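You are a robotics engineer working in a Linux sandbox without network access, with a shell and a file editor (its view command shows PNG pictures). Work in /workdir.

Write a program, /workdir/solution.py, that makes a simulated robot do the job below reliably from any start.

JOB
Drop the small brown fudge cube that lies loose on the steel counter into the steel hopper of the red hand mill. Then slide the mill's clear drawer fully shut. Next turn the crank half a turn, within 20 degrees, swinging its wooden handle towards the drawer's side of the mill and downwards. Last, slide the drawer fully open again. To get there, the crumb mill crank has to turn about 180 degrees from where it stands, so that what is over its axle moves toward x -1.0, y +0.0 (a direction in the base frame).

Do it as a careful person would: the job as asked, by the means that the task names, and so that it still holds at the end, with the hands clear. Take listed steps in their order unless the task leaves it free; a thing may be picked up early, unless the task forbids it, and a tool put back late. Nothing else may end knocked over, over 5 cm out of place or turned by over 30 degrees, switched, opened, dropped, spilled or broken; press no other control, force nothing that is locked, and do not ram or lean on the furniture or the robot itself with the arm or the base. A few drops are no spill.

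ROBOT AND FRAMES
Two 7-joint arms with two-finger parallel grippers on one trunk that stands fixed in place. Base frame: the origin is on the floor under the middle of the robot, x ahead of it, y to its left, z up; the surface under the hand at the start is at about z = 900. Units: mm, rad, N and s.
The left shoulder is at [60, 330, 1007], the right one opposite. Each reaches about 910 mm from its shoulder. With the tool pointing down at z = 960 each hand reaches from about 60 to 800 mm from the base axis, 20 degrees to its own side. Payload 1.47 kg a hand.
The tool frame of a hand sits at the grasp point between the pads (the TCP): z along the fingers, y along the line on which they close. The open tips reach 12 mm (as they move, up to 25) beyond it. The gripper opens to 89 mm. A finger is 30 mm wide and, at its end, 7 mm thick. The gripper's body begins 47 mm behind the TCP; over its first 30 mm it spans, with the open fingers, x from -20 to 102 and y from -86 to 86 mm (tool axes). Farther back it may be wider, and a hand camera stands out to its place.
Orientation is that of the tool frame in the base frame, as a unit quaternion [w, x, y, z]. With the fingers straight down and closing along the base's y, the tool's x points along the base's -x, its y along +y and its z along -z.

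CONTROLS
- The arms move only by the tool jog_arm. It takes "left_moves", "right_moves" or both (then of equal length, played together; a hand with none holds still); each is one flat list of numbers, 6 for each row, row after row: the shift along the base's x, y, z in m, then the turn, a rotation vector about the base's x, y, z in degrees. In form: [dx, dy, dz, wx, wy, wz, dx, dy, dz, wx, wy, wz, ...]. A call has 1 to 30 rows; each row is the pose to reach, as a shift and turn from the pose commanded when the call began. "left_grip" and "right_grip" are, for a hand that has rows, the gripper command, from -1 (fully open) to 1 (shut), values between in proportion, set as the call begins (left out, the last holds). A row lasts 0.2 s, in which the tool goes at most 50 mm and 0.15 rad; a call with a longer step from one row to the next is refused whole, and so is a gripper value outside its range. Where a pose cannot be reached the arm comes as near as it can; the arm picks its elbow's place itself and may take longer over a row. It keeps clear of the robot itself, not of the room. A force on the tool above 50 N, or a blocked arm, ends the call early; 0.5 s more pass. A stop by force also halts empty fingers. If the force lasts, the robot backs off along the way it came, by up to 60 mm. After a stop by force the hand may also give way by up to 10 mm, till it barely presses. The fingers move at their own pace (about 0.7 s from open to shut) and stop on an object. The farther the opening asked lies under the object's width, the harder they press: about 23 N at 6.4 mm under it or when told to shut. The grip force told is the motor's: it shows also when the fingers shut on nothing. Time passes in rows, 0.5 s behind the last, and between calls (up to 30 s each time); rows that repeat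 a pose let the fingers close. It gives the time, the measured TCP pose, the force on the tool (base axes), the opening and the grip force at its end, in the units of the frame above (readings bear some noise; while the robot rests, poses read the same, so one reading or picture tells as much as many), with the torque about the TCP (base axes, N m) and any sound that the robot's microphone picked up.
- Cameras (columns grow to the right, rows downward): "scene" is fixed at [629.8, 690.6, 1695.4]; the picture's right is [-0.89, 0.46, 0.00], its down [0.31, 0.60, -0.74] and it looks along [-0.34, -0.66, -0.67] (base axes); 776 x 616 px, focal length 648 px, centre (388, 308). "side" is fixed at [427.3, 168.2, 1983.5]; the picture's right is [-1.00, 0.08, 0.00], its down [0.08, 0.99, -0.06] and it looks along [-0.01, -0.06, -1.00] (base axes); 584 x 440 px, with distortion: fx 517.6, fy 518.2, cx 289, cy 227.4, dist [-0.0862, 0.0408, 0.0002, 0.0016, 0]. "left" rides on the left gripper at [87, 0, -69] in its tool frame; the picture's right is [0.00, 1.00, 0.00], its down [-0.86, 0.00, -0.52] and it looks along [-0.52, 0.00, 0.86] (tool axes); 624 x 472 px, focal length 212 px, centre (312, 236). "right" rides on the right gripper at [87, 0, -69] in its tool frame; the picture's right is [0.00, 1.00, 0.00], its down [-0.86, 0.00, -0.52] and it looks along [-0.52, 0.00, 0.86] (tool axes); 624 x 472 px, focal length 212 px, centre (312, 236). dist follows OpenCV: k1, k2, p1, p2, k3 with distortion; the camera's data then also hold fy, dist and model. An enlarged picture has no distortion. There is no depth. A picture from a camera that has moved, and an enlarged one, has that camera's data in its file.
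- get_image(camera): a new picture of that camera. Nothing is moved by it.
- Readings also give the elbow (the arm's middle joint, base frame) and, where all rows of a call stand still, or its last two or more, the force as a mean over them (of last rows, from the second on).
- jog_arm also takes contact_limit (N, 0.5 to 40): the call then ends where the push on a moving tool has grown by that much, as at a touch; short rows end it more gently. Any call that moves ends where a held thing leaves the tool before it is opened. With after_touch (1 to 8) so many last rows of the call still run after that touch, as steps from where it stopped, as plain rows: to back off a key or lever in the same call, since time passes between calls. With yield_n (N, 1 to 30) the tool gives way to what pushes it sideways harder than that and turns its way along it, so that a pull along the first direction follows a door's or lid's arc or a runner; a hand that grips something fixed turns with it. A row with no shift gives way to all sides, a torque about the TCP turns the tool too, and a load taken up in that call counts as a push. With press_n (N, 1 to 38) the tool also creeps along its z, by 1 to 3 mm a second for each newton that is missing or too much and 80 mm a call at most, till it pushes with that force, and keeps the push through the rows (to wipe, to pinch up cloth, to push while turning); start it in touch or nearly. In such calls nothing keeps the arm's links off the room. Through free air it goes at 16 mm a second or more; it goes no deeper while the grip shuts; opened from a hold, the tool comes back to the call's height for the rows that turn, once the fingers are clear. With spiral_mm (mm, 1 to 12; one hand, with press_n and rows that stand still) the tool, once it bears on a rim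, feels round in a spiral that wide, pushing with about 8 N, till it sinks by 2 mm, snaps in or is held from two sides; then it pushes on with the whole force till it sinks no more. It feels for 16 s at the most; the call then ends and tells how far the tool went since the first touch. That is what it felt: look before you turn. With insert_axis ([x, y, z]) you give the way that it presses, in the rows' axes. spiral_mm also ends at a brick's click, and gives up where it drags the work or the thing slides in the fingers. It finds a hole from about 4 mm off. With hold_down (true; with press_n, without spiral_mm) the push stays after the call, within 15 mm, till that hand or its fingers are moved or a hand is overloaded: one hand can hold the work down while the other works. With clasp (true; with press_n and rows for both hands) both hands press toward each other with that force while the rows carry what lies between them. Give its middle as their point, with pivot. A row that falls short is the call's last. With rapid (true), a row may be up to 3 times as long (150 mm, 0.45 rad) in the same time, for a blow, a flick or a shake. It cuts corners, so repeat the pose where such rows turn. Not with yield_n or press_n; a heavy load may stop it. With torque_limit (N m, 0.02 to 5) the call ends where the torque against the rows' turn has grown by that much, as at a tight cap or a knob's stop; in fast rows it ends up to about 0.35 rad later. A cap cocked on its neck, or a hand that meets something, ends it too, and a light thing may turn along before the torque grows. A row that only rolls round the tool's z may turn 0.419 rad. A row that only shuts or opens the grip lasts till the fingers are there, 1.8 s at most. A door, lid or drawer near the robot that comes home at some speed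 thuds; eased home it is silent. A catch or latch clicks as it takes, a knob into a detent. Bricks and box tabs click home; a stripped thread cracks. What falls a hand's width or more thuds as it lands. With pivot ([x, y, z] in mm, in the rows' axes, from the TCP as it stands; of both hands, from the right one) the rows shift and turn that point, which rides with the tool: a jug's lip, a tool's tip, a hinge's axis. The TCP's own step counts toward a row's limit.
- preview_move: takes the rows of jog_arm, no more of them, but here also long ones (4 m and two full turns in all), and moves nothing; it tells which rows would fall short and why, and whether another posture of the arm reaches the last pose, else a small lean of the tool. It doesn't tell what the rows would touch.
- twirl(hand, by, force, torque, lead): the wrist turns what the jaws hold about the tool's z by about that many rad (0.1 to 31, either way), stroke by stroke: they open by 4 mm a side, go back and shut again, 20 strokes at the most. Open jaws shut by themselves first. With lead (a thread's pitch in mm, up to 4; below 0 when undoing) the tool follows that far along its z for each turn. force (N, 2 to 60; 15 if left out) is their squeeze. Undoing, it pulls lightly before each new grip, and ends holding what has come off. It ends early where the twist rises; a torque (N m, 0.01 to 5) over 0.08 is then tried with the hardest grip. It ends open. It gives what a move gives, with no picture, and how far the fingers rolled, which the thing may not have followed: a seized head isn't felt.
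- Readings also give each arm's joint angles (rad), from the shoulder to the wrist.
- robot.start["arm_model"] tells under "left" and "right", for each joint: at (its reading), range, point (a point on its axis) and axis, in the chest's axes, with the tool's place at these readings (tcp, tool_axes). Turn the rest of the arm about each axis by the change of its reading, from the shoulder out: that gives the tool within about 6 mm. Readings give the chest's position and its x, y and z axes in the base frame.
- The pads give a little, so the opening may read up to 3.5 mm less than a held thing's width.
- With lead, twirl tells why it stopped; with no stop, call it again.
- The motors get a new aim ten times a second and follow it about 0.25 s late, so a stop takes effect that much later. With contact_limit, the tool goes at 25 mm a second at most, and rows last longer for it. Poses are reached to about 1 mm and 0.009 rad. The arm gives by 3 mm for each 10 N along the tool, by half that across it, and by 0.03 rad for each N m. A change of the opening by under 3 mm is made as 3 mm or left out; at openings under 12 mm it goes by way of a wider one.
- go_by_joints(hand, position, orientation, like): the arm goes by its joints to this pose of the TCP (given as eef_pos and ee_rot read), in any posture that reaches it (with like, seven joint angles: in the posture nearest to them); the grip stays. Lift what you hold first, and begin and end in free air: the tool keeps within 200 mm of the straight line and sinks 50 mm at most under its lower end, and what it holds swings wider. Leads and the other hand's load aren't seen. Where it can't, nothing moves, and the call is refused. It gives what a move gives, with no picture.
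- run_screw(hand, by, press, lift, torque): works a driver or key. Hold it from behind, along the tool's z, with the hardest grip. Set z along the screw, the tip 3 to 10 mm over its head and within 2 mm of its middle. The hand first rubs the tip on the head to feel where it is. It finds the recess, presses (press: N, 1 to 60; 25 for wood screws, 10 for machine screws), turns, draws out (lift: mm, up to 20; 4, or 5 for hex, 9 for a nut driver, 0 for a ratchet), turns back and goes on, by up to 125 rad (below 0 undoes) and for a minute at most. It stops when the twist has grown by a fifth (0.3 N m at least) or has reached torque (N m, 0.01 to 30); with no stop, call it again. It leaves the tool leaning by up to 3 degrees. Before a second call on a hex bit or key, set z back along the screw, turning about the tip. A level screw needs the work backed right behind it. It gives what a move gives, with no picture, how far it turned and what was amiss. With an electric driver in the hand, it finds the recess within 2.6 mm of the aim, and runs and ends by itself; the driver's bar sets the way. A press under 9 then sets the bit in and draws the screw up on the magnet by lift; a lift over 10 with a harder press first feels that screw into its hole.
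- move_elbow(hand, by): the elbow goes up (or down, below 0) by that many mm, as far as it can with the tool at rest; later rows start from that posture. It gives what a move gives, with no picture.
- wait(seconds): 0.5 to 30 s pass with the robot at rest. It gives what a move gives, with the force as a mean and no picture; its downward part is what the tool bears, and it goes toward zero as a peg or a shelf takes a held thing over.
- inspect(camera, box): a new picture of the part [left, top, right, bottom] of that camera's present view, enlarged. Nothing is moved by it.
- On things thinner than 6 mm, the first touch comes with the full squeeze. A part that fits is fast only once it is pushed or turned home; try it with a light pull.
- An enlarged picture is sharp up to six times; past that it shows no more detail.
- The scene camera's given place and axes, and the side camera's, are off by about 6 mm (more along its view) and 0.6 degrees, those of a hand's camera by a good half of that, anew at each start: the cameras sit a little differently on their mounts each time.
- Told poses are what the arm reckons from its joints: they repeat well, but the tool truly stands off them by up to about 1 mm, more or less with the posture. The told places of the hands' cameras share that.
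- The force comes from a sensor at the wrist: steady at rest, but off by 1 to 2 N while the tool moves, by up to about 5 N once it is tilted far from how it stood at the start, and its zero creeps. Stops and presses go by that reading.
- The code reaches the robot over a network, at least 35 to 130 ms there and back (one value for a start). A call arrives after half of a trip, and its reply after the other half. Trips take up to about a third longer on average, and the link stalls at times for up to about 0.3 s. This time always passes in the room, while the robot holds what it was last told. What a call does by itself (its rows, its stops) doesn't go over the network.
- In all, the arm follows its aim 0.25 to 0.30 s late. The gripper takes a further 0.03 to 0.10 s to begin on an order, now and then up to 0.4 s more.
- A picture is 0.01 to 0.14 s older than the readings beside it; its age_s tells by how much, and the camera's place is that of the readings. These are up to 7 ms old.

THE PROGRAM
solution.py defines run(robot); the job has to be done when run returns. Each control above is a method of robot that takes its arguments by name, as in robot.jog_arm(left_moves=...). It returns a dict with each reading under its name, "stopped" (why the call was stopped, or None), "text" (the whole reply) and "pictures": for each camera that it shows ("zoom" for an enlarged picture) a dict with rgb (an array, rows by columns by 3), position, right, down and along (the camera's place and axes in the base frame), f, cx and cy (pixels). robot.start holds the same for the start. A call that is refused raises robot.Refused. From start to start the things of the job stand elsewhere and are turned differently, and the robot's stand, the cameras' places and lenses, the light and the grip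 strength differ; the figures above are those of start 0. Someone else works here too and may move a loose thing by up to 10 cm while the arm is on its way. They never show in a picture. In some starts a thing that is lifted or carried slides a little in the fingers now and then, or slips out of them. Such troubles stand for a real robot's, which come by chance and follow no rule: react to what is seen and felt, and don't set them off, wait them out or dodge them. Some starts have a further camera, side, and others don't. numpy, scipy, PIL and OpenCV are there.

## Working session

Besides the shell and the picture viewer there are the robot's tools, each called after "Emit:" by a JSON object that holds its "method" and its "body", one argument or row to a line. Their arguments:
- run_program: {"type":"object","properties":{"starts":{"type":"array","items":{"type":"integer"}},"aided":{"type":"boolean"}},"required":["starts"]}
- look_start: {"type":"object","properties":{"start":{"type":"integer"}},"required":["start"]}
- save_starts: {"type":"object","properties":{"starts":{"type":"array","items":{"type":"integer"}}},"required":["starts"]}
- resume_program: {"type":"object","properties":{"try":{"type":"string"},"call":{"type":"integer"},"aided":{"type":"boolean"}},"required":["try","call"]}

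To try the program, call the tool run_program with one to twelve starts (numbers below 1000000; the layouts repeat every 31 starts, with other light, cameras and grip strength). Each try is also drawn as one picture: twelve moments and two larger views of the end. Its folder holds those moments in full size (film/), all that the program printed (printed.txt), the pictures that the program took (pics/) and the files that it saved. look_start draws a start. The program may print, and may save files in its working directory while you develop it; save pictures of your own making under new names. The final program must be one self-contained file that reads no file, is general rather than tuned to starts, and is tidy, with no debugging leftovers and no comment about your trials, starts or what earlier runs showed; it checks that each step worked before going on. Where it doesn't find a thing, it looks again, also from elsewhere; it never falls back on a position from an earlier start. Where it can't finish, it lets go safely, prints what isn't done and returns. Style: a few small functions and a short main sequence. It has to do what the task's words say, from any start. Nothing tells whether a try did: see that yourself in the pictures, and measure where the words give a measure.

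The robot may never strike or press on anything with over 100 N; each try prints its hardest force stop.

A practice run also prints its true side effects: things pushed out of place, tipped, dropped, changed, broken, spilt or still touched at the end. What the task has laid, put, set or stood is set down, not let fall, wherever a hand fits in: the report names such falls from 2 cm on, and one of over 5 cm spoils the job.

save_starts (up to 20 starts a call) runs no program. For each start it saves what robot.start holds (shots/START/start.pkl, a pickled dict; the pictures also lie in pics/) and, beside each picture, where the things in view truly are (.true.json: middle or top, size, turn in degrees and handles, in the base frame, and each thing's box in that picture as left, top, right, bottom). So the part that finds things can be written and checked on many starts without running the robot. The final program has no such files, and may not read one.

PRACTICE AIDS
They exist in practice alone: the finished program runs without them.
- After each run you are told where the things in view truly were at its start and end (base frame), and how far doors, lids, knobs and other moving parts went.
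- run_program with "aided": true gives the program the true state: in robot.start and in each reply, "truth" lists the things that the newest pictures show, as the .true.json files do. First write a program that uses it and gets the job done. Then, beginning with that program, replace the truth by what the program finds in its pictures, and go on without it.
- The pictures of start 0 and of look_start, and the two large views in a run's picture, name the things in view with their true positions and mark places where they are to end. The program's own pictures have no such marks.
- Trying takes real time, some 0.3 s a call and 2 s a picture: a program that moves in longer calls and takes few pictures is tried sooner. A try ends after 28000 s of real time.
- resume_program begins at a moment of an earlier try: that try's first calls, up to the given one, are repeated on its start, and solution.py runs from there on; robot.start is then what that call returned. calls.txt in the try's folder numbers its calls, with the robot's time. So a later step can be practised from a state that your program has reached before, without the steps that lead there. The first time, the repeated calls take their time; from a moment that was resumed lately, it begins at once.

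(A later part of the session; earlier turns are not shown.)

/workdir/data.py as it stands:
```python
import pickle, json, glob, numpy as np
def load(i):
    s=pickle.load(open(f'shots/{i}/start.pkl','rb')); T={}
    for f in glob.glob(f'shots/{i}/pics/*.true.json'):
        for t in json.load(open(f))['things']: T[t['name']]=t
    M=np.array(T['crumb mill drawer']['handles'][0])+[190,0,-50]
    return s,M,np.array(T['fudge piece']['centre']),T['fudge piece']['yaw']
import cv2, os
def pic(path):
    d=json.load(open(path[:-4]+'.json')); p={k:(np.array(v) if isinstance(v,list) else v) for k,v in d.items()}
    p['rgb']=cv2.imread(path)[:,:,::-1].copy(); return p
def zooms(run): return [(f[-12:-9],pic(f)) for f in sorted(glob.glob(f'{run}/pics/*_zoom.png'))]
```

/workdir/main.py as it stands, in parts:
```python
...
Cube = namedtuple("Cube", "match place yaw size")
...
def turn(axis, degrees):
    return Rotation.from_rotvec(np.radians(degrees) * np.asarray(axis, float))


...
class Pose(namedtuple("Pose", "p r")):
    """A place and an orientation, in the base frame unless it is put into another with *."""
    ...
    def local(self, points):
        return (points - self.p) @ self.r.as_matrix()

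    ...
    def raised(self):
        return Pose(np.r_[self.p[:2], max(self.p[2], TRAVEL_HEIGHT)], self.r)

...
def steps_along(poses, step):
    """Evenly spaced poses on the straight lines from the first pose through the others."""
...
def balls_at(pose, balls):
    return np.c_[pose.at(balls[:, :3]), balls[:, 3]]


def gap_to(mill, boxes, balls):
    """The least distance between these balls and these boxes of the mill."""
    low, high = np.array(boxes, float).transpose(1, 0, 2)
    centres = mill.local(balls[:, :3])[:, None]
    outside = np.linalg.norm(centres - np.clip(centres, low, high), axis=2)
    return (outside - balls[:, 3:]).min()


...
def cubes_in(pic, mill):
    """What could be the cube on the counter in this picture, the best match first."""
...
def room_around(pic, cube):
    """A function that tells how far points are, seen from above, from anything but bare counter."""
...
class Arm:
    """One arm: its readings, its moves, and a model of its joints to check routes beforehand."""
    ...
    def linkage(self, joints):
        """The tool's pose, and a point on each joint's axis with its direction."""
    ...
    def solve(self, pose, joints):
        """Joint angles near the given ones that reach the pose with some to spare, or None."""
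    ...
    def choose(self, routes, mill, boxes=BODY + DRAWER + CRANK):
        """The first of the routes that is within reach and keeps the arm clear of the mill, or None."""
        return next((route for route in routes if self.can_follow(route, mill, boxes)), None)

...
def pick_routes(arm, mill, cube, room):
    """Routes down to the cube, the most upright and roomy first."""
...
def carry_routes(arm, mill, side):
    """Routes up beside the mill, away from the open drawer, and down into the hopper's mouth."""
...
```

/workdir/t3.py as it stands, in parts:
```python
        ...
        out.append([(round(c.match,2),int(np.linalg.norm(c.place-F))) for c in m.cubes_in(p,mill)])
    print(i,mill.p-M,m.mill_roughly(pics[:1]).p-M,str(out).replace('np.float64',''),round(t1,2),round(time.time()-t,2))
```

```bash
cd /workdir && for s in 1 5; do echo == $s; sed 's/np.float64//g' runs/012_start$s/printed.txt | cut -c1-170 | grep -v '^mill' | head -100 | awk '!/^   / || /stopped/ || /w 2[0-3]\./ || /w 1[0-9]\./'; done
```

```text
== 1
cubes [((0.64), [639.5, -303.9, 911.0], 88, 16), ((0.49), [991.3, -32.7, 911.0], 124, 16), ((0.45), [797.5, 113.6, 911.0], 152, 16), ((0.88), [383.9, 204.9, 908.0], 72, 2
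cubes [((0.76), [389.0, 204.8, 911.0], 144, 16), ((0.55), [1013.7, -24.8, 908.0], 68, 22)]
cubes [((0.71), [388.4, 197.7, 911.0], 124, 16), ((0.51), [1008.8, 98.6, 908.0], 20, 22)]
cubes [((0.91), [388.4, 202.7, 908.0], 64, 22)]
grasp left [389.4 202.3 930.7] [-0.31  0.15 -0.94] [ 0.84 -0.41 -0.34]
cubes [((0.82), [381.8, 203.2, 908.0], 64, 22)]
   l 22.4 [383.1 202.3 930.5] F [-0.2, -0.9, 0.0] w 21.3 3.8 q [ 0.2  -0.08  0.19  2.21 -0.01  1.36 -0.07] 
   l 23.8 [ 407.1  190.8 1005.7] F [0.2, -0.8, -0.2] w 21.3 4.4 q [ 0.2  -0.05  0.2   1.95 -0.01  1.59 -0.07] 
carry [ 580.9   19.6 1119.4] [ 0.22 -0.13 -0.97] [ 0.83 -0.49  0.26]
   l 26.1 [ 496.7  187.9 1113. ] F [0.0, 0.1, -0.2] w 19.2 0.0 q [ 0.16 -0.04  0.15  1.66  0.01  1.53 -0.19] stopped in row 7 (left hand): the held thing left the tool; t
feed_hopper: the left arm was stopped on its way
   l 27.1 [ 497.5  187.6 1189.2] F [0.0, -0.2, -0.2] w 19.2 0.1 q [ 0.16  0.04  0.16  1.34 -0.    1.77 -0.18] 
   l 29.4 [ 299.6  329.8 1300.4] F [0.3, 0.0, 0.0] w 19.2 0.0 q [ 0.03 -0.45 -0.01  1.44 -0.01  2.15 -1.56] 
   l 38.9 [ 618.2   70.7 1193.5] F [-0.4, 0.5, 0.3] w 19.2 0.1 q [ 0.28  0.43  0.24  0.9  -0.08  1.57 -1.64] 
cubes [((0.49), [991.3, -32.7, 911.0], 124, 16), ((0.42), [865.2, 113.3, 911.0], 144, 16), ((0.41), [796.8, 113.1, 911.0], 140, 16), ((0.94), [547.9, 143.2, 908.0], 60, 2
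cubes [((0.79), [1007.3, -35.2, 908.0], 48, 22), ((0.78), [1008.1, 32.5, 908.0], 52, 22), ((0.76), [1011.0, 100.7, 908.0], 56, 22)]
cubes []
   l 41.9 [ 570.1  200.7 1189.5] F [-0.1, 0.3, 0.1] w 19.2 0.0 q [ 0.13  0.32  0.17  0.98 -0.06  1.85 -1.66] 
cubes [((0.96), [550.5, 142.2, 908.0], 60, 22)]
grasp left [548.1 144.1 933.4] [ 0.06 -0.24 -0.97] [ 0.52  0.84 -0.17]
cubes [((0.88), [546.8, 138.4, 911.0], 144, 16)]
   l 55.0 [544.8 140.7 932.8] F [-0.8, 0.7, 0.0] w 22.4 6.4 q [0.28 0.12 0.02 2.04 0.27 0.87 1.17] 
   l 56.6 [ 539.9  159.5 1010.5] F [-0.7, 0.4, -0.1] w 22.4 6.4 q [0.25 0.02 0.   1.94 0.24 1.08 1.18] 
carry [ 581.3   19.  1119.4] [ 0.22 -0.13 -0.97] [ 0.83 -0.49  0.26]
   l 61.8 [ 573.    24.8 1202.8] F [-0.3, 0.9, 0.5] w 21.6 5.1 q [ 0.44  0.33  0.14  1.01 -0.06  1.54  0.03] 
   l 65.9 [ 582.1   19.6 1119.4] F [-0.5, 0.9, 0.3] w 21.6 4.2 q [ 0.42  0.25  0.14  1.37 -0.04  1.26  0.03] 
   r 88.5 [445.1  16.1 947.7] F [-1.4, -0.3, 0.2] w 24.4 0.1 q [-0.66 -0.55  1.47  2.39  0.02  0.35 -0.67] stopped in row 9 (right hand): the force on the tool changed by
drawer miss -6.0 True
crank 0.82 -2
turn_crank: the right arm was stopped on its way
crank 0.83 162
crank 0.83 182
   r 152.4 [377.1  14.2 954.5] F [0.5, -0.1, 0.8] w 25.2 0.5 q [-0.24 -0.54  1.19  2.5  -0.17  0.45 -0.43] stopped in row 19 (right hand): the force on the tool changed b
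drawer miss 0.1 True
Done.
== 5
cubes [((0.45), [1011.0, 64.4, 911.0], 160, 16), ((0.41), [1010.4, 131.6, 911.0], 124, 16), ((0.41), [1000.4, 195.1, 908.0], 60, 22), ((0.79), [731.8, 278.4, 908.0], 72, 
cubes []
cubes [((0.51), [815.5, -84.0, 908.0], 36, 22)]
cubes [((0.94), [724.0, 284.1, 908.0], 68, 22)]
grasp left [722.9 284.5 930.7] [ 0.32 -0.13 -0.94] [ 0.87 -0.35  0.34]
cubes [((0.94), [723.8, 283.0, 908.0], 68, 22)]
   l 23.5 [722.1 283.3 930.8] F [0.1, 0.1, 0.1] w 21.3 4.0 q [ 0.05  0.46 -0.01  1.64  0.17  0.71 -0.45] 
   l 24.9 [ 696.9  293.7 1005.3] F [0.3, 0.2, 0.0] w 21.3 3.9 q [ 0.04  0.31 -0.02  1.65  0.16  0.86 -0.44] 
carry [ 576.7  125.9 1119.4] [ 0.24 -0.1  -0.97] [ 0.9  -0.35  0.26]
   l 28.0 [ 594.9  290.1 1158.5] F [0.0, 0.2, 0.1] w 19.2 0.1 q [ 0.05  0.   -0.01  1.57  0.09  1.3  -0.36] stopped in row 8 (left hand): the held thing left the tool; th
feed_hopper: the left arm was stopped on its way
   l 28.7 [ 586.1  293.5 1188.5] F [0.3, 0.2, -0.2] w 19.2 0.1 q [ 0.04  0.   -0.02  1.48  0.09  1.39 -0.35] 
   l 30.8 [ 299.5  330.3 1300.1] F [-0.1, 0.0, 0.0] w 19.2 0.0 q [ 0.03 -0.45 -0.02  1.44 -0.01  2.15 -1.56] 
   l 40.1 [ 561.6  183.2 1192.6] F [0.0, 0.1, -0.2] w 19.2 0.0 q [ 0.14  0.31  0.2   0.98 -0.06  1.85 -0.92] 
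cubes [((0.43), [1009.6, 130.6, 911.0], 124, 16), ((0.41), [1000.4, 194.9, 908.0], 60, 22), ((0.85), [540.7, 323.6, 911.0], 152, 16)]
cubes []
cubes []
   l 43.4 [ 542.   384.8 1192. ] F [0.2, 0.1, -0.1] w 19.2 0.1 q [-0.17  0.13  0.07  1.22 -0.01  1.78 -1.69] 
cubes [((0.93), [532.9, 329.7, 908.0], 68, 22)]
grasp left [532.9 329.7 927. ] [ 0.  0. -1.] [-0.37 -0.93 -0.  ]
cubes [((0.94), [533.2, 328.1, 911.0], 160, 16)]
   l 52.3 [534.  328.  927.3] F [0.2, 0.1, 0.0] w 21.3 4.1 q [-0.12  0.06  0.12  2.09 -0.01  1.   -1.94] 
   l 54.1 [ 534.   327.9 1007.8] F [0.0, -0.2, 0.0] w 19.2 0.0 q [-0.12 -0.01  0.12  1.93  0.    1.22 -1.95] stopped in row 5 (left hand): the held thing left the tool; t
feed_hopper: the left arm was stopped on its way
   l 55.7 [ 533.8  328.2 1189.5] F [-0.1, 0.1, -0.4] w 19.2 0.1 q [-0.1   0.09  0.12  1.29 -0.01  1.77 -1.94] 
   l 57.8 [ 300.9  329.5 1299.4] F [0.1, 0.2, -0.2] w 19.2 0.0 q [ 0.02 -0.44 -0.01  1.44 -0.01  2.15 -1.57] 
   l 66.3 [ 561.8  182.5 1191.1] F [0.3, -0.2, -0.5] w 19.2 0.1 q [ 0.14  0.31  0.21  0.99 -0.07  1.85 -0.92] 
cubes [((0.43), [1009.1, 130.5, 911.0], 124, 16), ((0.44), [1000.6, 194.5, 908.0], 60, 22), ((0.89), [540.8, 324.7, 911.0], 168, 16)]
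cubes []
cubes []
   l 68.8 [ 540.8  386.8 1192.9] F [0.1, 0.1, -0.1] w 19.2 0.1 q [-0.18  0.13  0.07  1.23 -0.    1.78 -1.69] 
cubes [((0.95), [533.0, 330.6, 908.0], 76, 22)]
grasp left [533.1 331.  929.2] [-0.04 -0.17 -0.98] [-0.24 -0.96  0.17]
cubes [((0.93), [533.4, 330.2, 908.0], 76, 22)]
   l 77.7 [532.7 331.4 930.5] F [-0.1, 0.1, -0.1] w 21.3 4.6 q [-0.18  0.09  0.11  2.04  0.18  1.07 -1.97] 
   l 80.0 [ 536.4  345.  1008.8] F [0.0, 0.0, -0.1] w 21.3 3.9 q [-0.2   0.04  0.09  1.87  0.17  1.3  -1.97] 
carry [ 576.4  125.9 1119.4] [ 0.24 -0.1  -0.97] [ 0.9  -0.35  0.26]
   l 83.3 [ 558.8  300.8 1166.3] F [0.3, 0.4, 0.1] w 19.2 0.1 q [-0.16 -0.06  0.15  1.6   0.15  1.4  -0.66] stopped in row 10 (left hand): the held thing left the tool; t
feed_hopper: the left arm was stopped on its way
   l 84.2 [ 553.5  304.4 1189.2] F [0.0, 0.0, 0.3] w 19.2 0.0 q [-0.16 -0.06  0.14  1.53  0.15  1.47 -0.66] 
   l 86.0 [ 299.3  329.6 1299.6] F [0.0, 0.3, -0.2] w 19.2 0.1 q [ 0.02 -0.45 -0.01  1.44 -0.    2.15 -1.56] 
   l 95.1 [ 561.6  184.2 1192.9] F [0.0, 0.1, 0.0] w 19.2 0.1 q [ 0.14  0.32  0.21  0.97 -0.07  1.86 -0.93] 
cubes [((0.41), [1008.9, 62.9, 911.0], 120, 16), ((0.42), [1009.2, 130.7, 911.0], 124, 16), ((0.91), [593.1, 242.7, 908.0], 28, 22), ((0.45), [1000.5, 195.0, 908.0], 60, 
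cubes []
cubes []
   l 97.9 [ 603.7  302.8 1190.9] F [-0.1, 0.1, 0.0] w 19.2 0.0 q [-0.06  0.44  0.2   0.78 -0.09  1.92 -1.64] 
cubes [((0.4), [850.8, 208.6, 908.0], 20, 22), ((0.95), [586.5, 251.4, 908.0], 28, 22)]
grasp left [588.  255.9 935.1] [ 0.18 -0.63 -0.75] [ 0.46 -0.62  0.63]
cubes [((0.92), [585.3, 248.1, 908.0], 28, 22)]
   l 108.1 [587.5 253.5 935.5] F [0.0, 0.0, 0.6] w 22.4 6.0 q [-0.32  0.18  0.24  2.05  0.85  0.96 -1.64] 
   l 109.7 [572.4 303.7 996.4] F [0.1, -0.2, 0.5] w 22.4 5.7 q [-0.39  0.08  0.17  2.    0.78  1.16 -1.61] 
carry [ 576.3  126.3 1119.4] [ 0.24 -0.09 -0.97] [ 0.9  -0.35  0.26]
   l 114.2 [ 567.2  131.3 1203.7] F [0.0, 0.7, 0.1] w 21.7 3.4 q [-0.08  0.11  0.5   1.32 -0.06  1.46  0.03] 
   l 118.2 [ 576.9  126.7 1119.3] F [0.0, 0.2, 0.1] w 21.7 3.9 q [-0.09  0.06  0.48  1.62 -0.03  1.2   0.01] 
   r 141.1 [444.6 123.7 949.1] F [-0.2, -0.3, 1.1] w 24.9 0.4 q [-1.   -0.6   1.87  2.03 -0.04  0.52 -0.49] stopped in row 16 (right hand): the force on the tool changed 
drawer miss -2.7 True
crank 0.81 0
```

```bash
cd /workdir && for s in 2 4 10 12 14; do echo == $s; sed 's/np.float64//g' runs/012_start$s/printed.txt | cut -c1-170 | grep -v '^mill' | head -42 | awk '!/^   / || /stopped/ || /w 2[0-3]\./ || /w 1[0-9]\./'; done
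```

```text
== 2
cubes [((0.6), [756.0, -137.0, 908.0], 40, 22), ((0.6), [755.8, -68.1, 908.0], 40, 22), ((0.57), [753.7, 3.0, 911.0], 48, 16), ((0.91), [503.9, 65.3, 908.0], 48, 22)]
cubes [((0.42), [503.8, 69.9, 911.0], 40, 16), ((0.5), [862.8, -349.9, 908.0], 48, 22), ((0.58), [904.8, -136.3, 908.0], 72, 22), ((0.66), [903.0, -68.6, 908.0], 68, 22),
cubes [((0.65), [501.5, 69.6, 911.0], 92, 16), ((0.66), [690.4, -64.6, 911.0], 96, 16), ((0.52), [696.7, 2.6, 911.0], 4, 16), ((0.44), [764.9, -64.9, 911.0], 172, 16), ((
cubes [((0.48), [694.5, -66.8, 911.0], 172, 16), ((0.95), [504.9, 65.4, 908.0], 52, 22)]
grasp left [504.9  65.4 927. ] [-0. -0. -1.] [ 0.62  0.79 -0.  ]
cubes [((0.93), [510.1, 73.2, 911.0], 140, 16)]
   l 27.3 [509.9  73.3 926.8] F [0.1, 0.1, 0.2] w 21.1 4.5 q [ 0.53  0.2  -0.02  1.92  0.    1.03  1.42] 
   l 28.9 [ 509.7   72.8 1006.6] F [0.0, -0.3, -0.8] w 21.1 4.2 q [ 0.53  0.14 -0.01  1.76  0.    1.25  1.42] 
carry [ 478.3  -80.2 1119.4] [ 0.18 -0.18 -0.97] [ 0.69 -0.68  0.26]
   l 34.4 [ 471.2  -72.5 1202.7] F [0.5, 0.5, 0.5] w 21.1 4.5 q [ 0.68  0.23  0.12  1.16 -0.04  1.5   0.02] 
   l 38.5 [ 478.2  -79.7 1119.1] F [0.2, 0.0, 0.4] w 21.1 4.2 q [ 0.66  0.17  0.13  1.48 -0.03  1.23  0.02] 
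   r 62.3 [345.  -83.1 948.7] F [0.2, 0.4, 0.1] w 24.9 0.0 q [ 0.01 -0.9   1.01  2.82  0.36  0.47 -0.89] stopped in row 16 (right hand): the force on the tool changed by 
drawer miss -2.4 True
crank 0.73 0
== 4
cubes [((0.43), [579.5, -207.4, 908.0], 4, 22), ((0.4), [856.7, 124.8, 911.0], 124, 16), ((0.41), [924.0, 126.0, 911.0], 136, 16), ((0.45), [926.9, 193.3, 911.0], 132, 16
cubes []
cubes [((0.72), [499.9, 460.4, 908.0], 36, 22), ((0.7), [805.2, 201.8, 911.0], 4, 16), ((0.79), [875.1, 199.9, 908.0], 0, 22), ((0.74), [947.2, 201.7, 908.0], 84, 22), ((
cubes [((0.93), [491.4, 468.4, 908.0], 36, 22)]
grasp left [491.4 468.4 927. ] [-0.  0. -1.] [ 0.59 -0.81 -0.  ]
cubes [((0.94), [490.0, 465.6, 911.0], 36, 16)]
   l 25.4 [490.5 465.6 926.8] F [-0.3, 0.0, -0.1] w 21.6 3.1 q [-0.06 -0.02 -0.25  2.18 -0.01  0.98 -1.24] 
   l 27.1 [ 489.9  465.6 1007.7] F [0.0, 0.1, -0.4] w 21.6 3.4 q [-0.06 -0.09 -0.24  2.02 -0.02  1.21 -1.23] 
carry [ 578.2  123.4 1119.4] [ 0.24 -0.1  -0.97] [ 0.9  -0.36  0.26]
   l 32.2 [ 569.   127.6 1203.2] F [0.3, -0.1, 0.2] w 21.6 3.7 q [ 0.26  0.11  0.13  1.31 -0.02  1.46  0.01] 
   l 36.3 [ 578.4  123.7 1119.3] F [0.2, 0.1, -0.1] w 21.6 3.8 q [ 0.25  0.07  0.13  1.6  -0.02  1.21  0.01] 
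   r 59.4 [445.7 121.9 949.1] F [-0.8, 0.1, 0.3] w 24.9 0.4 q [-1.   -0.6   1.87  2.03 -0.06  0.52 -0.48] stopped in row 15 (right hand): the force on the tool changed by
drawer miss -3.0 True
crank 0.8 0
== 10
cubes [((0.75), [500.7, 505.2, 908.0], 16, 22)]
cubes [((0.71), [498.1, 507.1, 908.0], 52, 22), ((0.46), [734.9, -519.4, 908.0], 72, 22), ((0.64), [1012.7, 65.6, 908.0], 72, 22), ((0.58), [1014.9, 132.6, 908.0], 68, 22
cubes [((0.76), [503.2, 506.9, 908.0], 36, 22), ((0.54), [844.0, -97.9, 911.0], 4, 16)]
cubes [((0.94), [494.3, 508.9, 908.0], 28, 22)]
grasp left [494.3 508.9 927. ] [-0. -0. -1.] [ 0.88  0.47 -0.  ]
cubes [((0.77), [492.6, 504.0, 911.0], 120, 16)]
   l 24.3 [492.6 504.3 927.5] F [-0.2, 0.0, 0.2] w 21.1 6.2 q [-0.04  0.04 -0.35  2.12  0.01  0.99  0.1 ] 
   l 26.0 [ 491.8  504.1 1007.6] F [0.0, 0.1, -0.3] w 21.1 5.8 q [-0.04 -0.04 -0.34  1.96 -0.02  1.21  0.12] 
carry [ 574.3  121.9 1119.4] [ 0.24 -0.1  -0.97] [ 0.9  -0.36  0.26]
   l 31.5 [ 564.4  126.2 1203.4] F [0.1, 0.4, -0.1] w 21.1 6.5 q [ 0.35  0.1   0.04  1.32 -0.    1.46  0.  ] 
   l 35.7 [ 574.   122.6 1119.8] F [-0.2, 0.3, 0.1] w 21.1 5.9 q [0.34 0.05 0.04 1.62 0.   1.21 0.  ] 
   r 60.3 [445. 121. 949.] F [1.6, 0.4, 0.8] w 24.8 0.7 q [-1.   -0.6   1.87  2.03 -0.04  0.53 -0.5 ] stopped in row 19 (right hand): the force on the tool changed by as 
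drawer miss -0.6 True
crank 0.85 -2
== 12
cubes [((0.45), [683.3, -308.7, 911.0], 140, 16), ((0.61), [1003.4, -40.1, 911.0], 148, 16), ((0.57), [1002.3, 28.5, 911.0], 152, 16), ((0.47), [933.7, 34.3, 911.0], 148,
cubes [((0.6), [579.7, 158.1, 911.0], 36, 16), ((0.42), [736.0, -620.6, 911.0], 160, 16), ((0.61), [1007.4, -34.2, 908.0], 84, 22), ((0.61), [1007.2, 33.4, 908.0], 60, 22
cubes [((0.66), [577.6, 155.7, 911.0], 160, 16), ((0.55), [797.6, 90.8, 908.0], 20, 22), ((0.58), [865.7, 96.2, 908.0], 0, 22), ((0.77), [931.0, 94.3, 908.0], 4, 22), ((0
cubes [((0.43), [790.2, 34.5, 911.0], 72, 16), ((0.95), [587.4, 156.7, 908.0], 40, 22)]
grasp left [588.6 160.3 935.4] [ 0.21 -0.48 -0.85] [ 0.62 -0.61  0.49]
cubes [((0.41), [797.1, 106.5, 908.0], 36, 22), ((0.93), [587.7, 162.6, 908.0], 36, 22)]
   l 23.0 [588.8 165.7 936.3] F [-0.4, 0.0, 0.0] w 22.0 7.0 q [ 0.04  0.14  0.14  2.09  0.68  0.72 -1.13] 
   l 24.7 [ 572.3  204.4 1004.1] F [-0.5, -0.1, -0.4] w 22.0 8.0 q [-0.01 -0.01  0.09  2.06  0.62  0.91 -1.09] 
carry [ 576.7   26.5 1119.4] [ 0.22 -0.13 -0.97] [ 0.83 -0.49  0.26]
   l 29.0 [ 567.2   31.5 1204.3] F [-0.2, -0.4, -0.2] w 22.0 8.0 q [ 0.3   0.3   0.33  1.06 -0.11  1.53  0.06] 
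   l 33.2 [ 577.2   26.3 1120.2] F [-0.1, -0.3, 0.0] w 22.0 7.9 q [ 0.26  0.23  0.32  1.4  -0.08  1.26  0.05] 
   r 57.4 [445.5  23.3 948.9] F [0.3, -1.3, -0.1] w 24.8 0.1 q [-0.68 -0.56  1.5   2.36  0.04  0.36 -0.67] stopped in row 16 (right hand): the force on the tool changed b
drawer miss -1.1 True
crank 0.83 0
== 14
cubes [((0.69), [479.6, -385.2, 911.0], 132, 16), ((0.92), [499.3, 230.8, 911.0], 164, 16)]
cubes [((0.79), [502.4, 232.0, 908.0], 64, 22), ((0.73), [956.7, -34.8, 908.0], 72, 22), ((0.75), [957.4, 33.6, 908.0], 48, 22), ((0.73), [957.1, 100.4, 908.0], 72, 22)]
cubes [((0.61), [500.6, 227.4, 911.0], 92, 16), ((0.57), [955.3, -38.7, 908.0], 20, 22), ((0.68), [953.6, 28.7, 908.0], 24, 22), ((0.67), [954.0, 97.6, 908.0], 20, 22)]
cubes [((0.93), [503.7, 228.3, 908.0], 72, 22)]
grasp left [503.7 228.3 927. ] [-0.  0. -1.] [ 0.95 -0.31 -0.  ]
cubes [((0.92), [503.6, 228.1, 911.0], 72, 16)]
   l 23.2 [503.7 227.5 929.8] F [-0.6, -0.8, 0.5] w 37.2 0.1 q [ 0.16 -0.    0.07  2.16 -0.    0.99 -0.08] stopped in row 11 (left hand): the force on the tool changed by
feed_hopper: the left arm was stopped on its way
cubes [((0.92), [499.3, 230.8, 911.0], 164, 16)]
cubes [((0.47), [968.0, 97.0, 908.0], 48, 22)]
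cubes []
cubes [((0.93), [503.5, 228.2, 908.0], 72, 22)]
grasp left [503.5 228.2 927. ] [-0.  0. -1.] [ 0.95 -0.31 -0.  ]
cubes [((0.93), [503.8, 228.4, 911.0], 72, 16)]
   l 50.4 [505.3 227.5 930.1] F [-0.6, -1.0, 0.3] w 37.2 0.1 q [ 0.01  0.    0.22  2.15  0.    1.   -0.09] stopped in row 11 (left hand): the force on the tool changed by
feed_hopper: the left arm was stopped on its way
cubes [((0.92), [499.3, 230.8, 911.0], 164, 16)]
```

```bash
cd /workdir && cat > t8.py <<'E'
from data import *; import sys
run=sys.argv[1]; ids=sys.argv[2:]
ims=[cv2.imread(glob.glob(f'{run}/pics/{int(i):03d}_*.png')[0]) for i in ids]
ims=[cv2.resize(i,(624,472)) for i in ims]
while len(ims)%3: ims.append(np.zeros_like(ims[0]))
cv2.imwrite('v/a.png',np.vstack([np.hstack(ims[k:k+3]) for k in range(0,len(ims),3)]))
E
ls runs/012_start14/pics | grep png | tr '\n' ' '; ls runs/012_start12/pics | grep png | tr '\n' ' '; python t8.py runs/012_start14 5 8 11; grep -n "1[01][0-9]\.[0-9] \[" runs/012_start1/printed.txt | head
```

```text
000_left.png 000_right.png 000_scene.png 000_side.png 005_zoom.png 010_zoom.png 013_zoom.png 021_zoom.png 026_zoom.png 027_scene.png 028_left.png 029_right.png 031_zoom.png 034_zoom.png 042_zoom.png 047_zoom.png 048_scene.png 049_left.png 050_right.png 052_zoom.png 055_zoom.png 063_zoom.png 068_zoom.png 069_scene.png 070_left.png 071_right.png 073_zoom.png 076_zoom.png 083_zoom.png 088_zoom.png 089_scene.png 090_left.png 091_right.png 093_zoom.png 096_zoom.png 000_left.png 000_right.png 000_scene.png 000_side.png 005_zoom.png 010_zoom.png 012_zoom.png 020_left.png 027_zoom.png 031_zoom.png 041_zoom.png 044_zoom.png 056_zoom.png 058_zoom.png 64:   r 102.2 [ 619.8 -128.6 1110.8] F [-0.2, -0.1, 0.1] w 0.0 19.4 q [-0.07  0.19  0.21  1.59  0.69  1.2  -1.72] 
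65:   r 108.8 [ 524.9 -129.7 1090.1] F [3.6, 0.7, 1.1] w 0.0 18.8 q [-0.07 -0.14  0.2   2.01  0.79  1.13 -1.81] 
66:   r 115.4 [ 544.1 -129.7  999.3] F [1.1, -1.1, 8.1] w 0.0 19.5 q [-0.04 -0.01  0.21  2.12  0.86  0.94 -1.98] 
68:   r 117.5 [ 508.2 -292.3 1184.3] F [0.1, -0.1, -0.1] w 0.0 19.3 q [-0.23 -0.13 -0.05  1.72  0.7   1.61 -1.92] 
69:   r 119.2 [ 299.7 -330.  1300.2] F [-0.1, 0.1, 0.1] w 0.0 19.4 q [ 0.02 -0.45 -0.01  1.44 -0.01  2.15 -1.56] Traceback (most recent call last):
  File "/workdir/t8.py", line 3, in <module>
    ims=[cv2.imread(glob.glob(f'{run}/pics/{int(i):03d}_*.png')[0]) for i in ids]
                    ~~~~~~~~~~~~~~~~~~~~~~~~~~~~~~~~~~~~~~~~~~~^^^
IndexError: list index out of range
```

View /workdir/v/a.png

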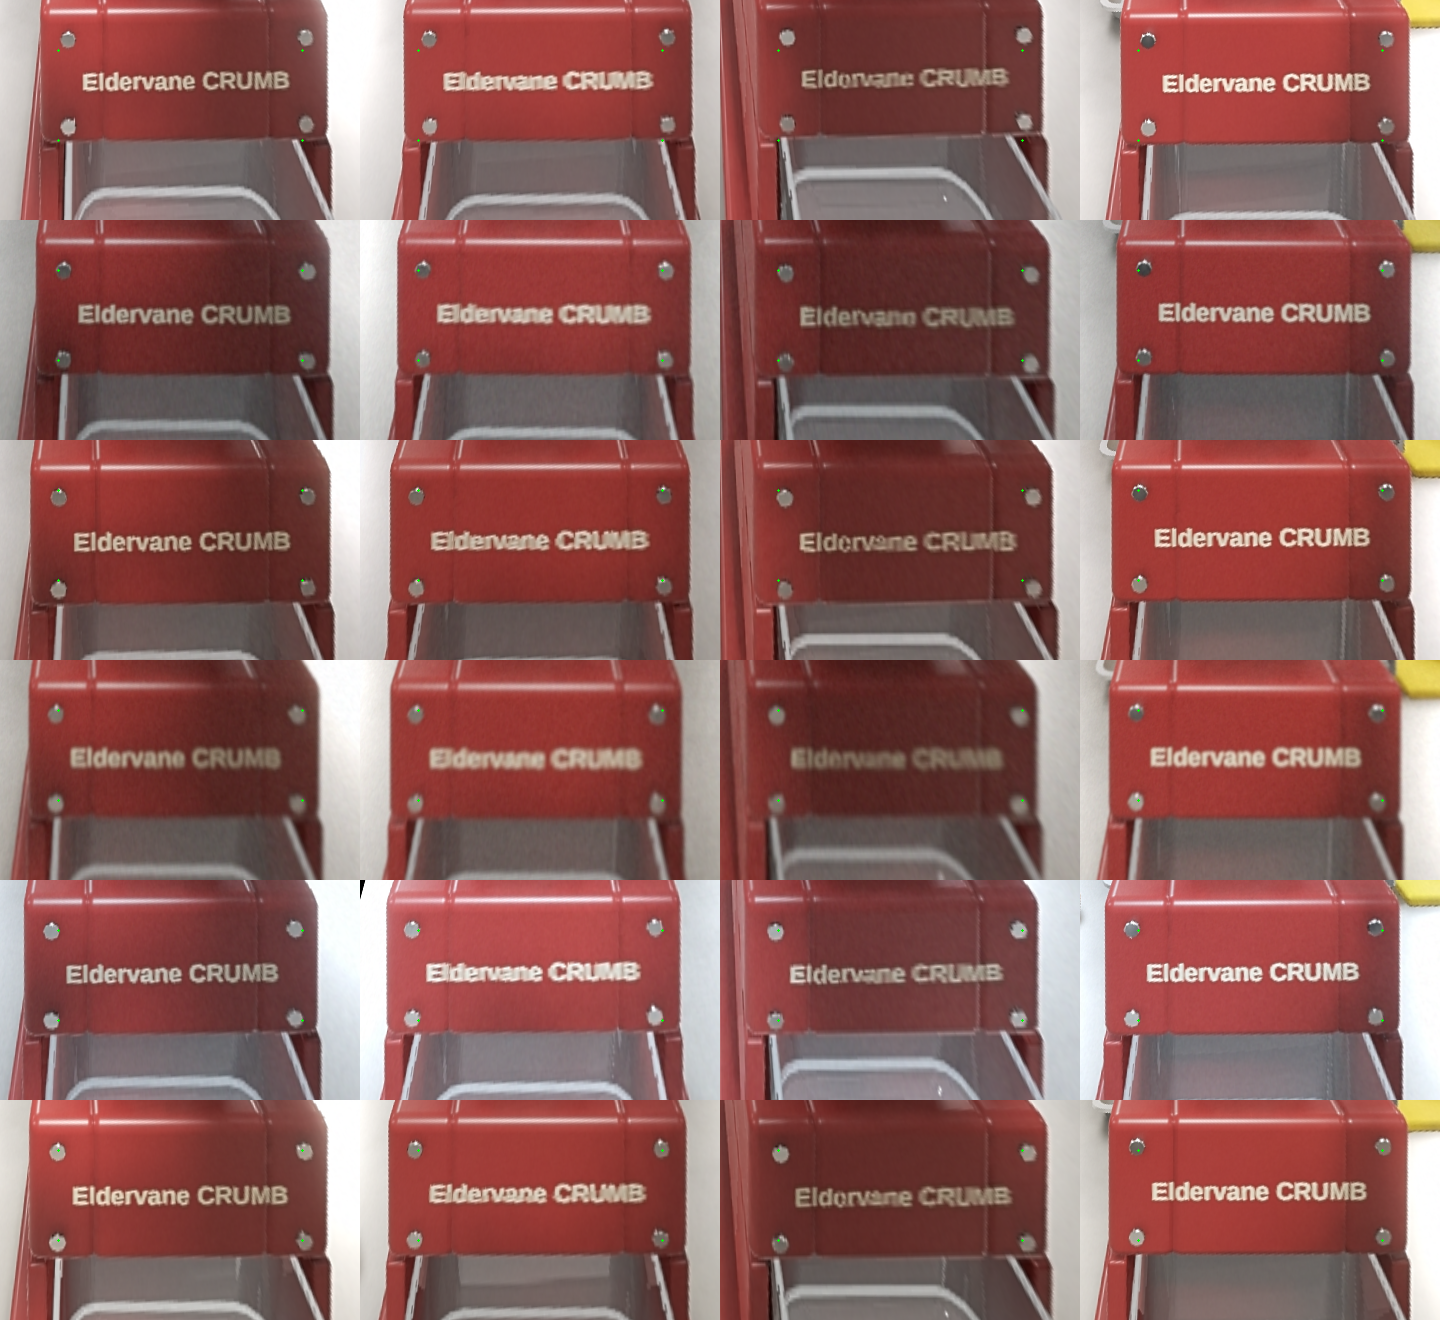

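```bash
cd /workdir && cat > t9.py <<'E'
from data import *; import main as m
def roomimg(run,n,s):
    p=pic(glob.glob(f'{run}/pics/{n:03d}_zoom.png')[0]); M=load(s)[1]; mill=m.Pose(M,m.turn(m.Z,0))
    c=m.cubes_in(p,mill)[0]; room=m.room_around(p,c)
    u,v=np.meshgrid(np.arange(624),np.arange(472)); 
    ray=p['along']*p['f']+p['right']*(u[...,None]+.5-p['cx'])+p['down']*(v[...,None]+.5-p['cy'])
    P=p['position']+ray*((900-p['position'][2])/np.minimum(ray[...,2:],-1e-6))
    r=room(P.reshape(-1,3)).reshape(472,624); im=p['rgb'][:,:,::-1].copy(); o=im.copy(); o[r<0.5]=(0,255,0)
    return cv2.addWeighted(im,.6,o,.4,0)
a=[roomimg('runs/012_start14',10,14),cv2.imread('runs/012_start14/pics/013_zoom.png'),cv2.resize(cv2.imread('runs/012_start14/pics/027_scene.png'),(624,472))]
b=[roomimg('runs/012_start12',10,12),cv2.imread('runs/012_start12/pics/020_left.png'),cv2.imread('runs/012_start12/pics/027_zoom.png')]
cv2.imwrite('v/a.png',np.vstack([np.hstack(a),np.hstack(b)]))
E
python t9.py
```

```text
cubes [(np.float64(0.93), [503.7, 228.3, 908.0], 72, 22)]
cubes [(np.float64(0.43), [790.2, 34.5, 911.0], 72, 16), (np.float64(0.95), [587.4, 156.7, 908.0], 40, 22)]
```

View /workdir/v/a.png

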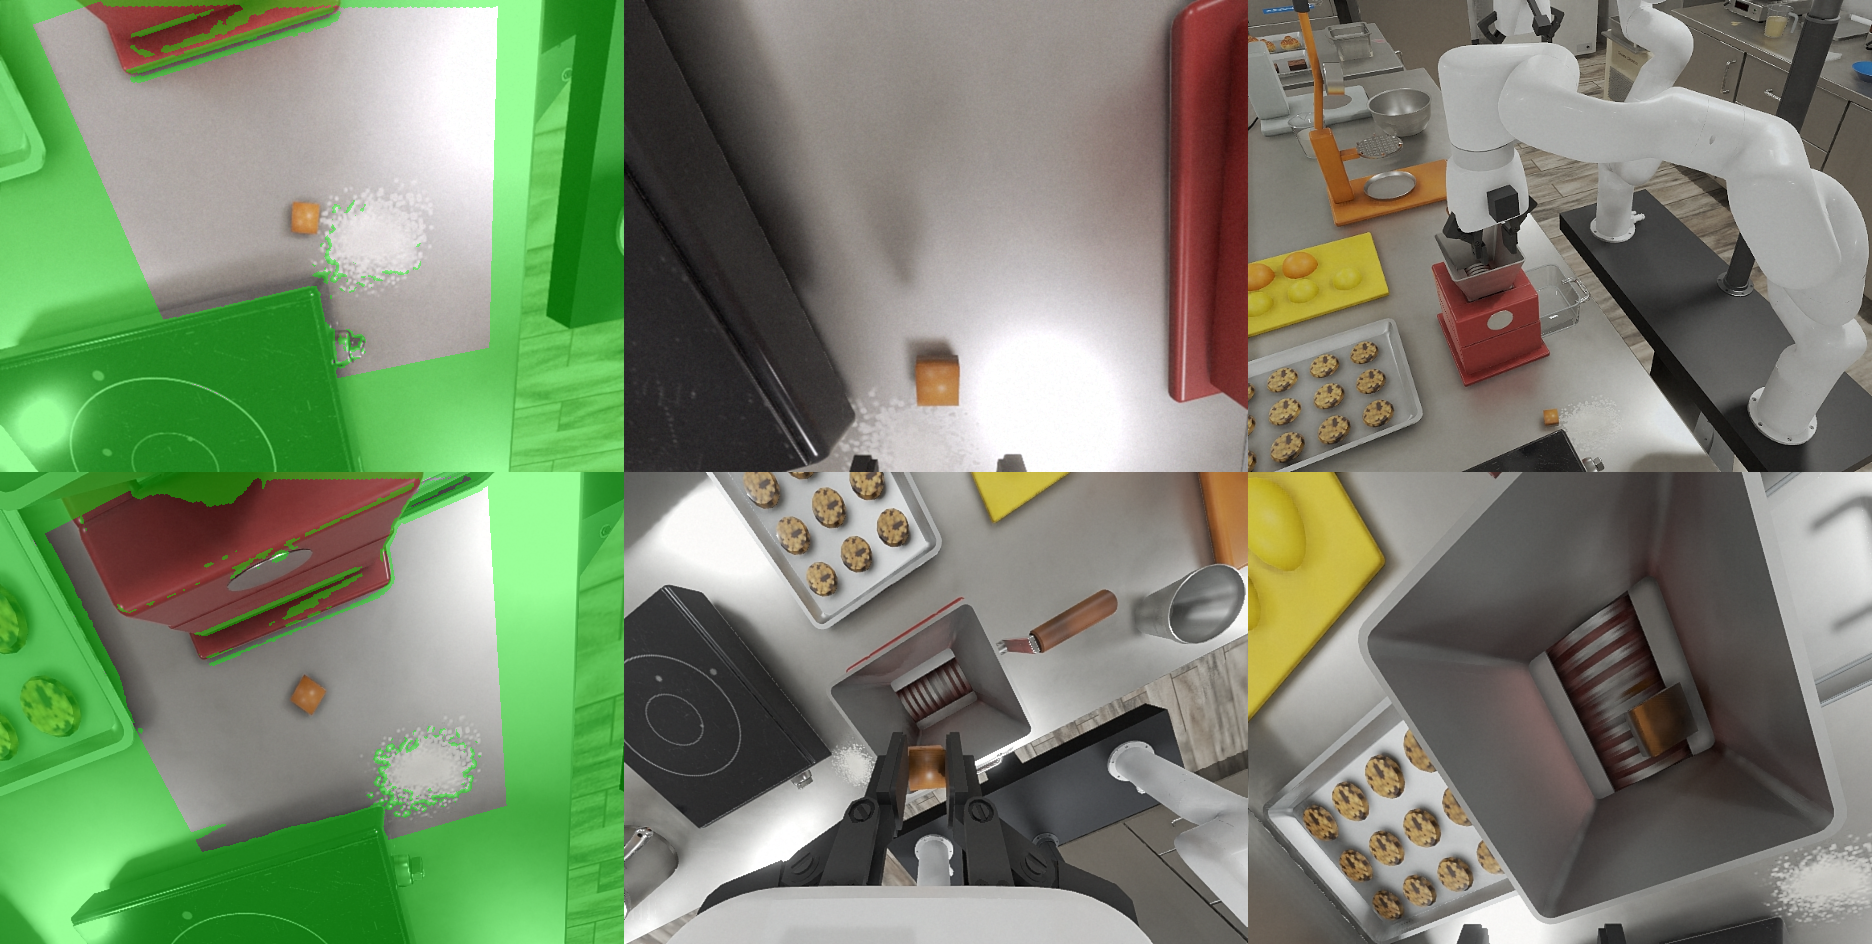

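```bash
cd /workdir && cat > sim.py <<'E'
from data import *; import main as m, io, contextlib
np.set_printoptions(precision=2,suppress=True,linewidth=160)
class Fake:
    def __init__(s,start): s.start=start
def arms(start):
    with contextlib.redirect_stdout(io.StringIO()):
        A=[m.Arm(Fake(start),n) for n in('left','right')]
    for a in A: home(a)
    return A
def home(a):
    a.joints=a.solve(a.home,np.array([0.02,-.45,0,1.44,0,2.15,-1.56])); a.pose=a.aim=a.home
def follow(a,route):
    for p in m.steps_along([a.pose,*route],30): a.joints=a.solve(p,a.joints)
    a.pose=a.aim=route[-1]
def why(a,route,mill,boxes=m.BODY+m.DRAWER+m.CRANK):
    j=a.joints
    for p in m.steps_along([a.pose,*route],30):
        j0=j; j=a.solve(p,j)
        if j is None: return ('ik',p.p.round(),j0)
        pts=a.linkage(j)[1]
        g1=m.gap_to(mill,boxes,m.balls_at(p,m.HAND)); g2=m.gap_to(mill,boxes,np.c_[np.linspace(pts[3],pts[5],6),np.full(6,55)])
        if min(g1,g2)<4: return ('gap',p.p.round(),round(g1),round(g2))
E
cat > t10.py <<'E'
from sim import *
s,M,F,yaw=load(7); L,R=arms(s); mill=m.Pose(M,m.turn(m.Z,0)); print(R.ranges.T)
cube=m.Cube(1,F,yaw%90,(22,22,16)); room=lambda p: np.full(len(p),100.)
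for a in (L,R):
    r=a.choose(([a.pose.raised(),*route[1:]] for route in m.carry_routes(a,mill,1)),mill); print(a.name,'carry',r and r[-1].r.apply(m.Z))
    rs=m.pick_routes(a,mill,cube,room); print(len(rs))
    r=a.choose(rs,mill); print('pick',r and (r[-1].r.apply(m.Z),r[-1].r.apply(m.X)))
for r in rs[:40]: print(r[-1].r.apply(m.Z),r[-1].r.apply(m.X),why(R,r,mill))
E
python t10.py
```

```text
[[-3.05 -2.02 -3.05 -0.05 -3.05 -1.66 -3.05]
 [ 3.05  2.06  3.05  3.16  3.05  3.11  3.05]]
left carry None
15
pick (array([ 0.1 , -0.65, -0.75]), array([-0.15, -0.76,  0.63]))
right carry [ 0.49  0.07 -0.87]
15
pick None
[-0.02 -0.34 -0.94] [ 0.05  0.94 -0.34] ('ik', array([ 532., -159., 1242.]), array([ 0.24,  0.37,  0.33,  0.71, -0.3 ,  2.15, -1.15]))
[-0.03 -0.5  -0.87] [ 0.05  0.86 -0.5 ] ('ik', array([ 499., -158., 1250.]), array([ 0.21,  0.25,  0.38,  0.86, -0.31,  2.15, -1.13]))
[-0.03 -0.64 -0.77] [ 0.04  0.76 -0.64] ('ik', array([ 483., -146., 1255.]), array([ 0.24,  0.26,  0.43,  0.84, -0.37,  2.2 , -1.09]))
[-0.18 -0.33 -0.93] [-0.01  0.94 -0.34] ('ik', array([ 520., -185., 1250.]), array([ 0.22,  0.38,  0.27,  0.63, -0.24,  2.25, -1.22]))
[ 0.15 -0.35 -0.93] [ 0.11  0.94 -0.34] ('ik', array([ 561., -111., 1227.]), array([ 0.35,  0.48,  0.39,  0.62, -0.47,  2.09, -1.05]))
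[-0.01 -0.17 -0.98] [ 0.05  0.98 -0.17] ('ik', array([ 543., -176., 1239.]), array([ 0.18,  0.31,  0.26,  0.8 , -0.18,  2.07, -1.2 ]))
[-0.18 -0.49 -0.85] [-0.04  0.87 -0.49] ('ik', array([ 487., -186., 1258.]), array([ 0.17,  0.22,  0.31,  0.86, -0.23,  2.2 , -1.21]))
[ 0.12 -0.51 -0.85] [ 0.13  0.86 -0.49] ('ik', array([ 529., -108., 1236.]), array([ 0.36,  0.43,  0.46,  0.68, -0.53,  2.16, -1.01]))
[-0.17 -0.63 -0.75] [-0.07  0.77 -0.63] ('ik', array([ 472., -174., 1262.]), array([ 0.19,  0.2 ,  0.36,  0.88, -0.28,  2.22, -1.18]))
[ 0.1  -0.65 -0.75] [ 0.15  0.76 -0.63] ('ik', array([ 490., -114., 1248.]), array([ 0.29,  0.3 ,  0.51,  0.84, -0.48,  2.17, -0.98]))
[ 0.16 -0.18 -0.97] [ 0.08  0.98 -0.17] ('ik', array([ 575., -133., 1222.]), array([ 0.23,  0.35,  0.33,  0.83, -0.29,  1.93, -1.1 ]))
[-0.03 -0.64 -0.77] [-0.04 -0.76  0.64] ('ik', array([ 430., -199., 1268.]), array([ 0.22,  0.19,  0.14,  0.82, -0.03,  2.38, -1.97]))
[-0.18 -0.16 -0.97] [ 0.02  0.99 -0.17] ('ik', array([ 530., -200., 1248.]), array([ 0.17,  0.36,  0.22,  0.67, -0.14,  2.21, -1.26]))
[ 0.1  -0.65 -0.75] [-0.15 -0.76  0.63] ('ik', array([ 433., -179., 1263.]), array([ 0.28,  0.29,  0.21,  0.71, -0.15,  2.44, -2.02]))
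[-0.17 -0.63 -0.75] [ 0.07 -0.77  0.63] ('ik', array([ 557.,  -97., 1243.]), array([ 0.26,  0.43,  0.77,  0.8 , -0.86,  2.06,  0.46]))
```

```bash
cd /workdir && cat > t11.py <<'E'
from sim import *
for i in range(21):
    s,M,F,yaw=load(i); print(i,M[:2],(F-M)[:2].round(),round(yaw%90), 'side' in s['pictures'])
L,R=arms(s)
for q4 in (0.4,0.5,0.6,0.8,1.0):
    t,p,a=R.linkage(np.array([0,-.4,0,q4,0,2,-1.5])); print(q4,np.linalg.norm(p[5]-p[1]),np.linalg.norm(p[6]-p[1]),t.local(p[4:7]).round().tolist())
print(p.round(), R.points[0], R.points[1])
E
python t11.py
```

```text
0 [530. 120.] [-170.  243.] 81 True
1 [580.  20.] [-194.  180.] 64 True
2 [480. -80.] [ 27. 150.] 50 True
3 [530.  70.] [-154.  103.] 56 True
4 [580. 120.] [-88. 340.] 36 True
5 [580. 120.] [146. 163.] 66 True
6 [580. 120.] [-190.  385.] 43 True
7 [ 730. -230.] [  5. 130.] 87 True
8 [580. 120.] [-142.  157.] 18 True
9 [530.  70.] [-119.   98.] 24 True
10 [580. 120.] [-85. 384.] 27 True
11 [530.  20.] [163. 171.] 25 True
12 [580.  20.] [  4. 141.] 39 True
13 [530.  70.] [-179.   94.] 8 True
14 [530.  20.] [-27. 208.] 73 True
15 [580. 120.] [-121.  118.] 80 True
16 [580.  20.] [ 39. 223.] 38 True
17 [530.  70.] [ 98. 148.] 42 True
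18 [530.  20.] [  9. 158.] 74 True
19 [580.  20.] [-97. 132.] 30 True
20 [580.  70.] [-115.  104.] 46 True
0.4 648.7720737383429 661.956888947374 [[-5.0, -76.0, -247.0], [-5.0, -76.0, -247.0], [-0.0, 0.0, -150.0]]
0.5 647.9696003140259 655.6074167488961 [[-5.0, -76.0, -247.0], [-5.0, -76.0, -247.0], [-0.0, 0.0, -150.0]]
0.6 645.5587254195786 647.6424785350458 [[-5.0, -76.0, -247.0], [-5.0, -76.0, -247.0], [-0.0, 0.0, -150.0]]
0.8 635.9404633178586 626.953503407323 [[-5.0, -76.0, -247.0], [-5.0, -76.0, -247.0], [-0.0, 0.0, -150.0]]
1.0 620.0154619022841 600.1065607088223 [[-5.0, -76.0, -247.0], [-5.0, -76.0, -247.0], [-0.0, 0.0, -150.0]]
[[  60. -330. 1007.]
 [  60. -330. 1007.]
 [ -54. -330. 1277.]
 [  -6. -330. 1297.]
 [ 124. -330. 1624.]
 [ 124. -330. 1624.]
 [ 239. -330. 1580.]] [  60.1 -330.2 1007.1] [  60.1 -330.2 1007.1]
```

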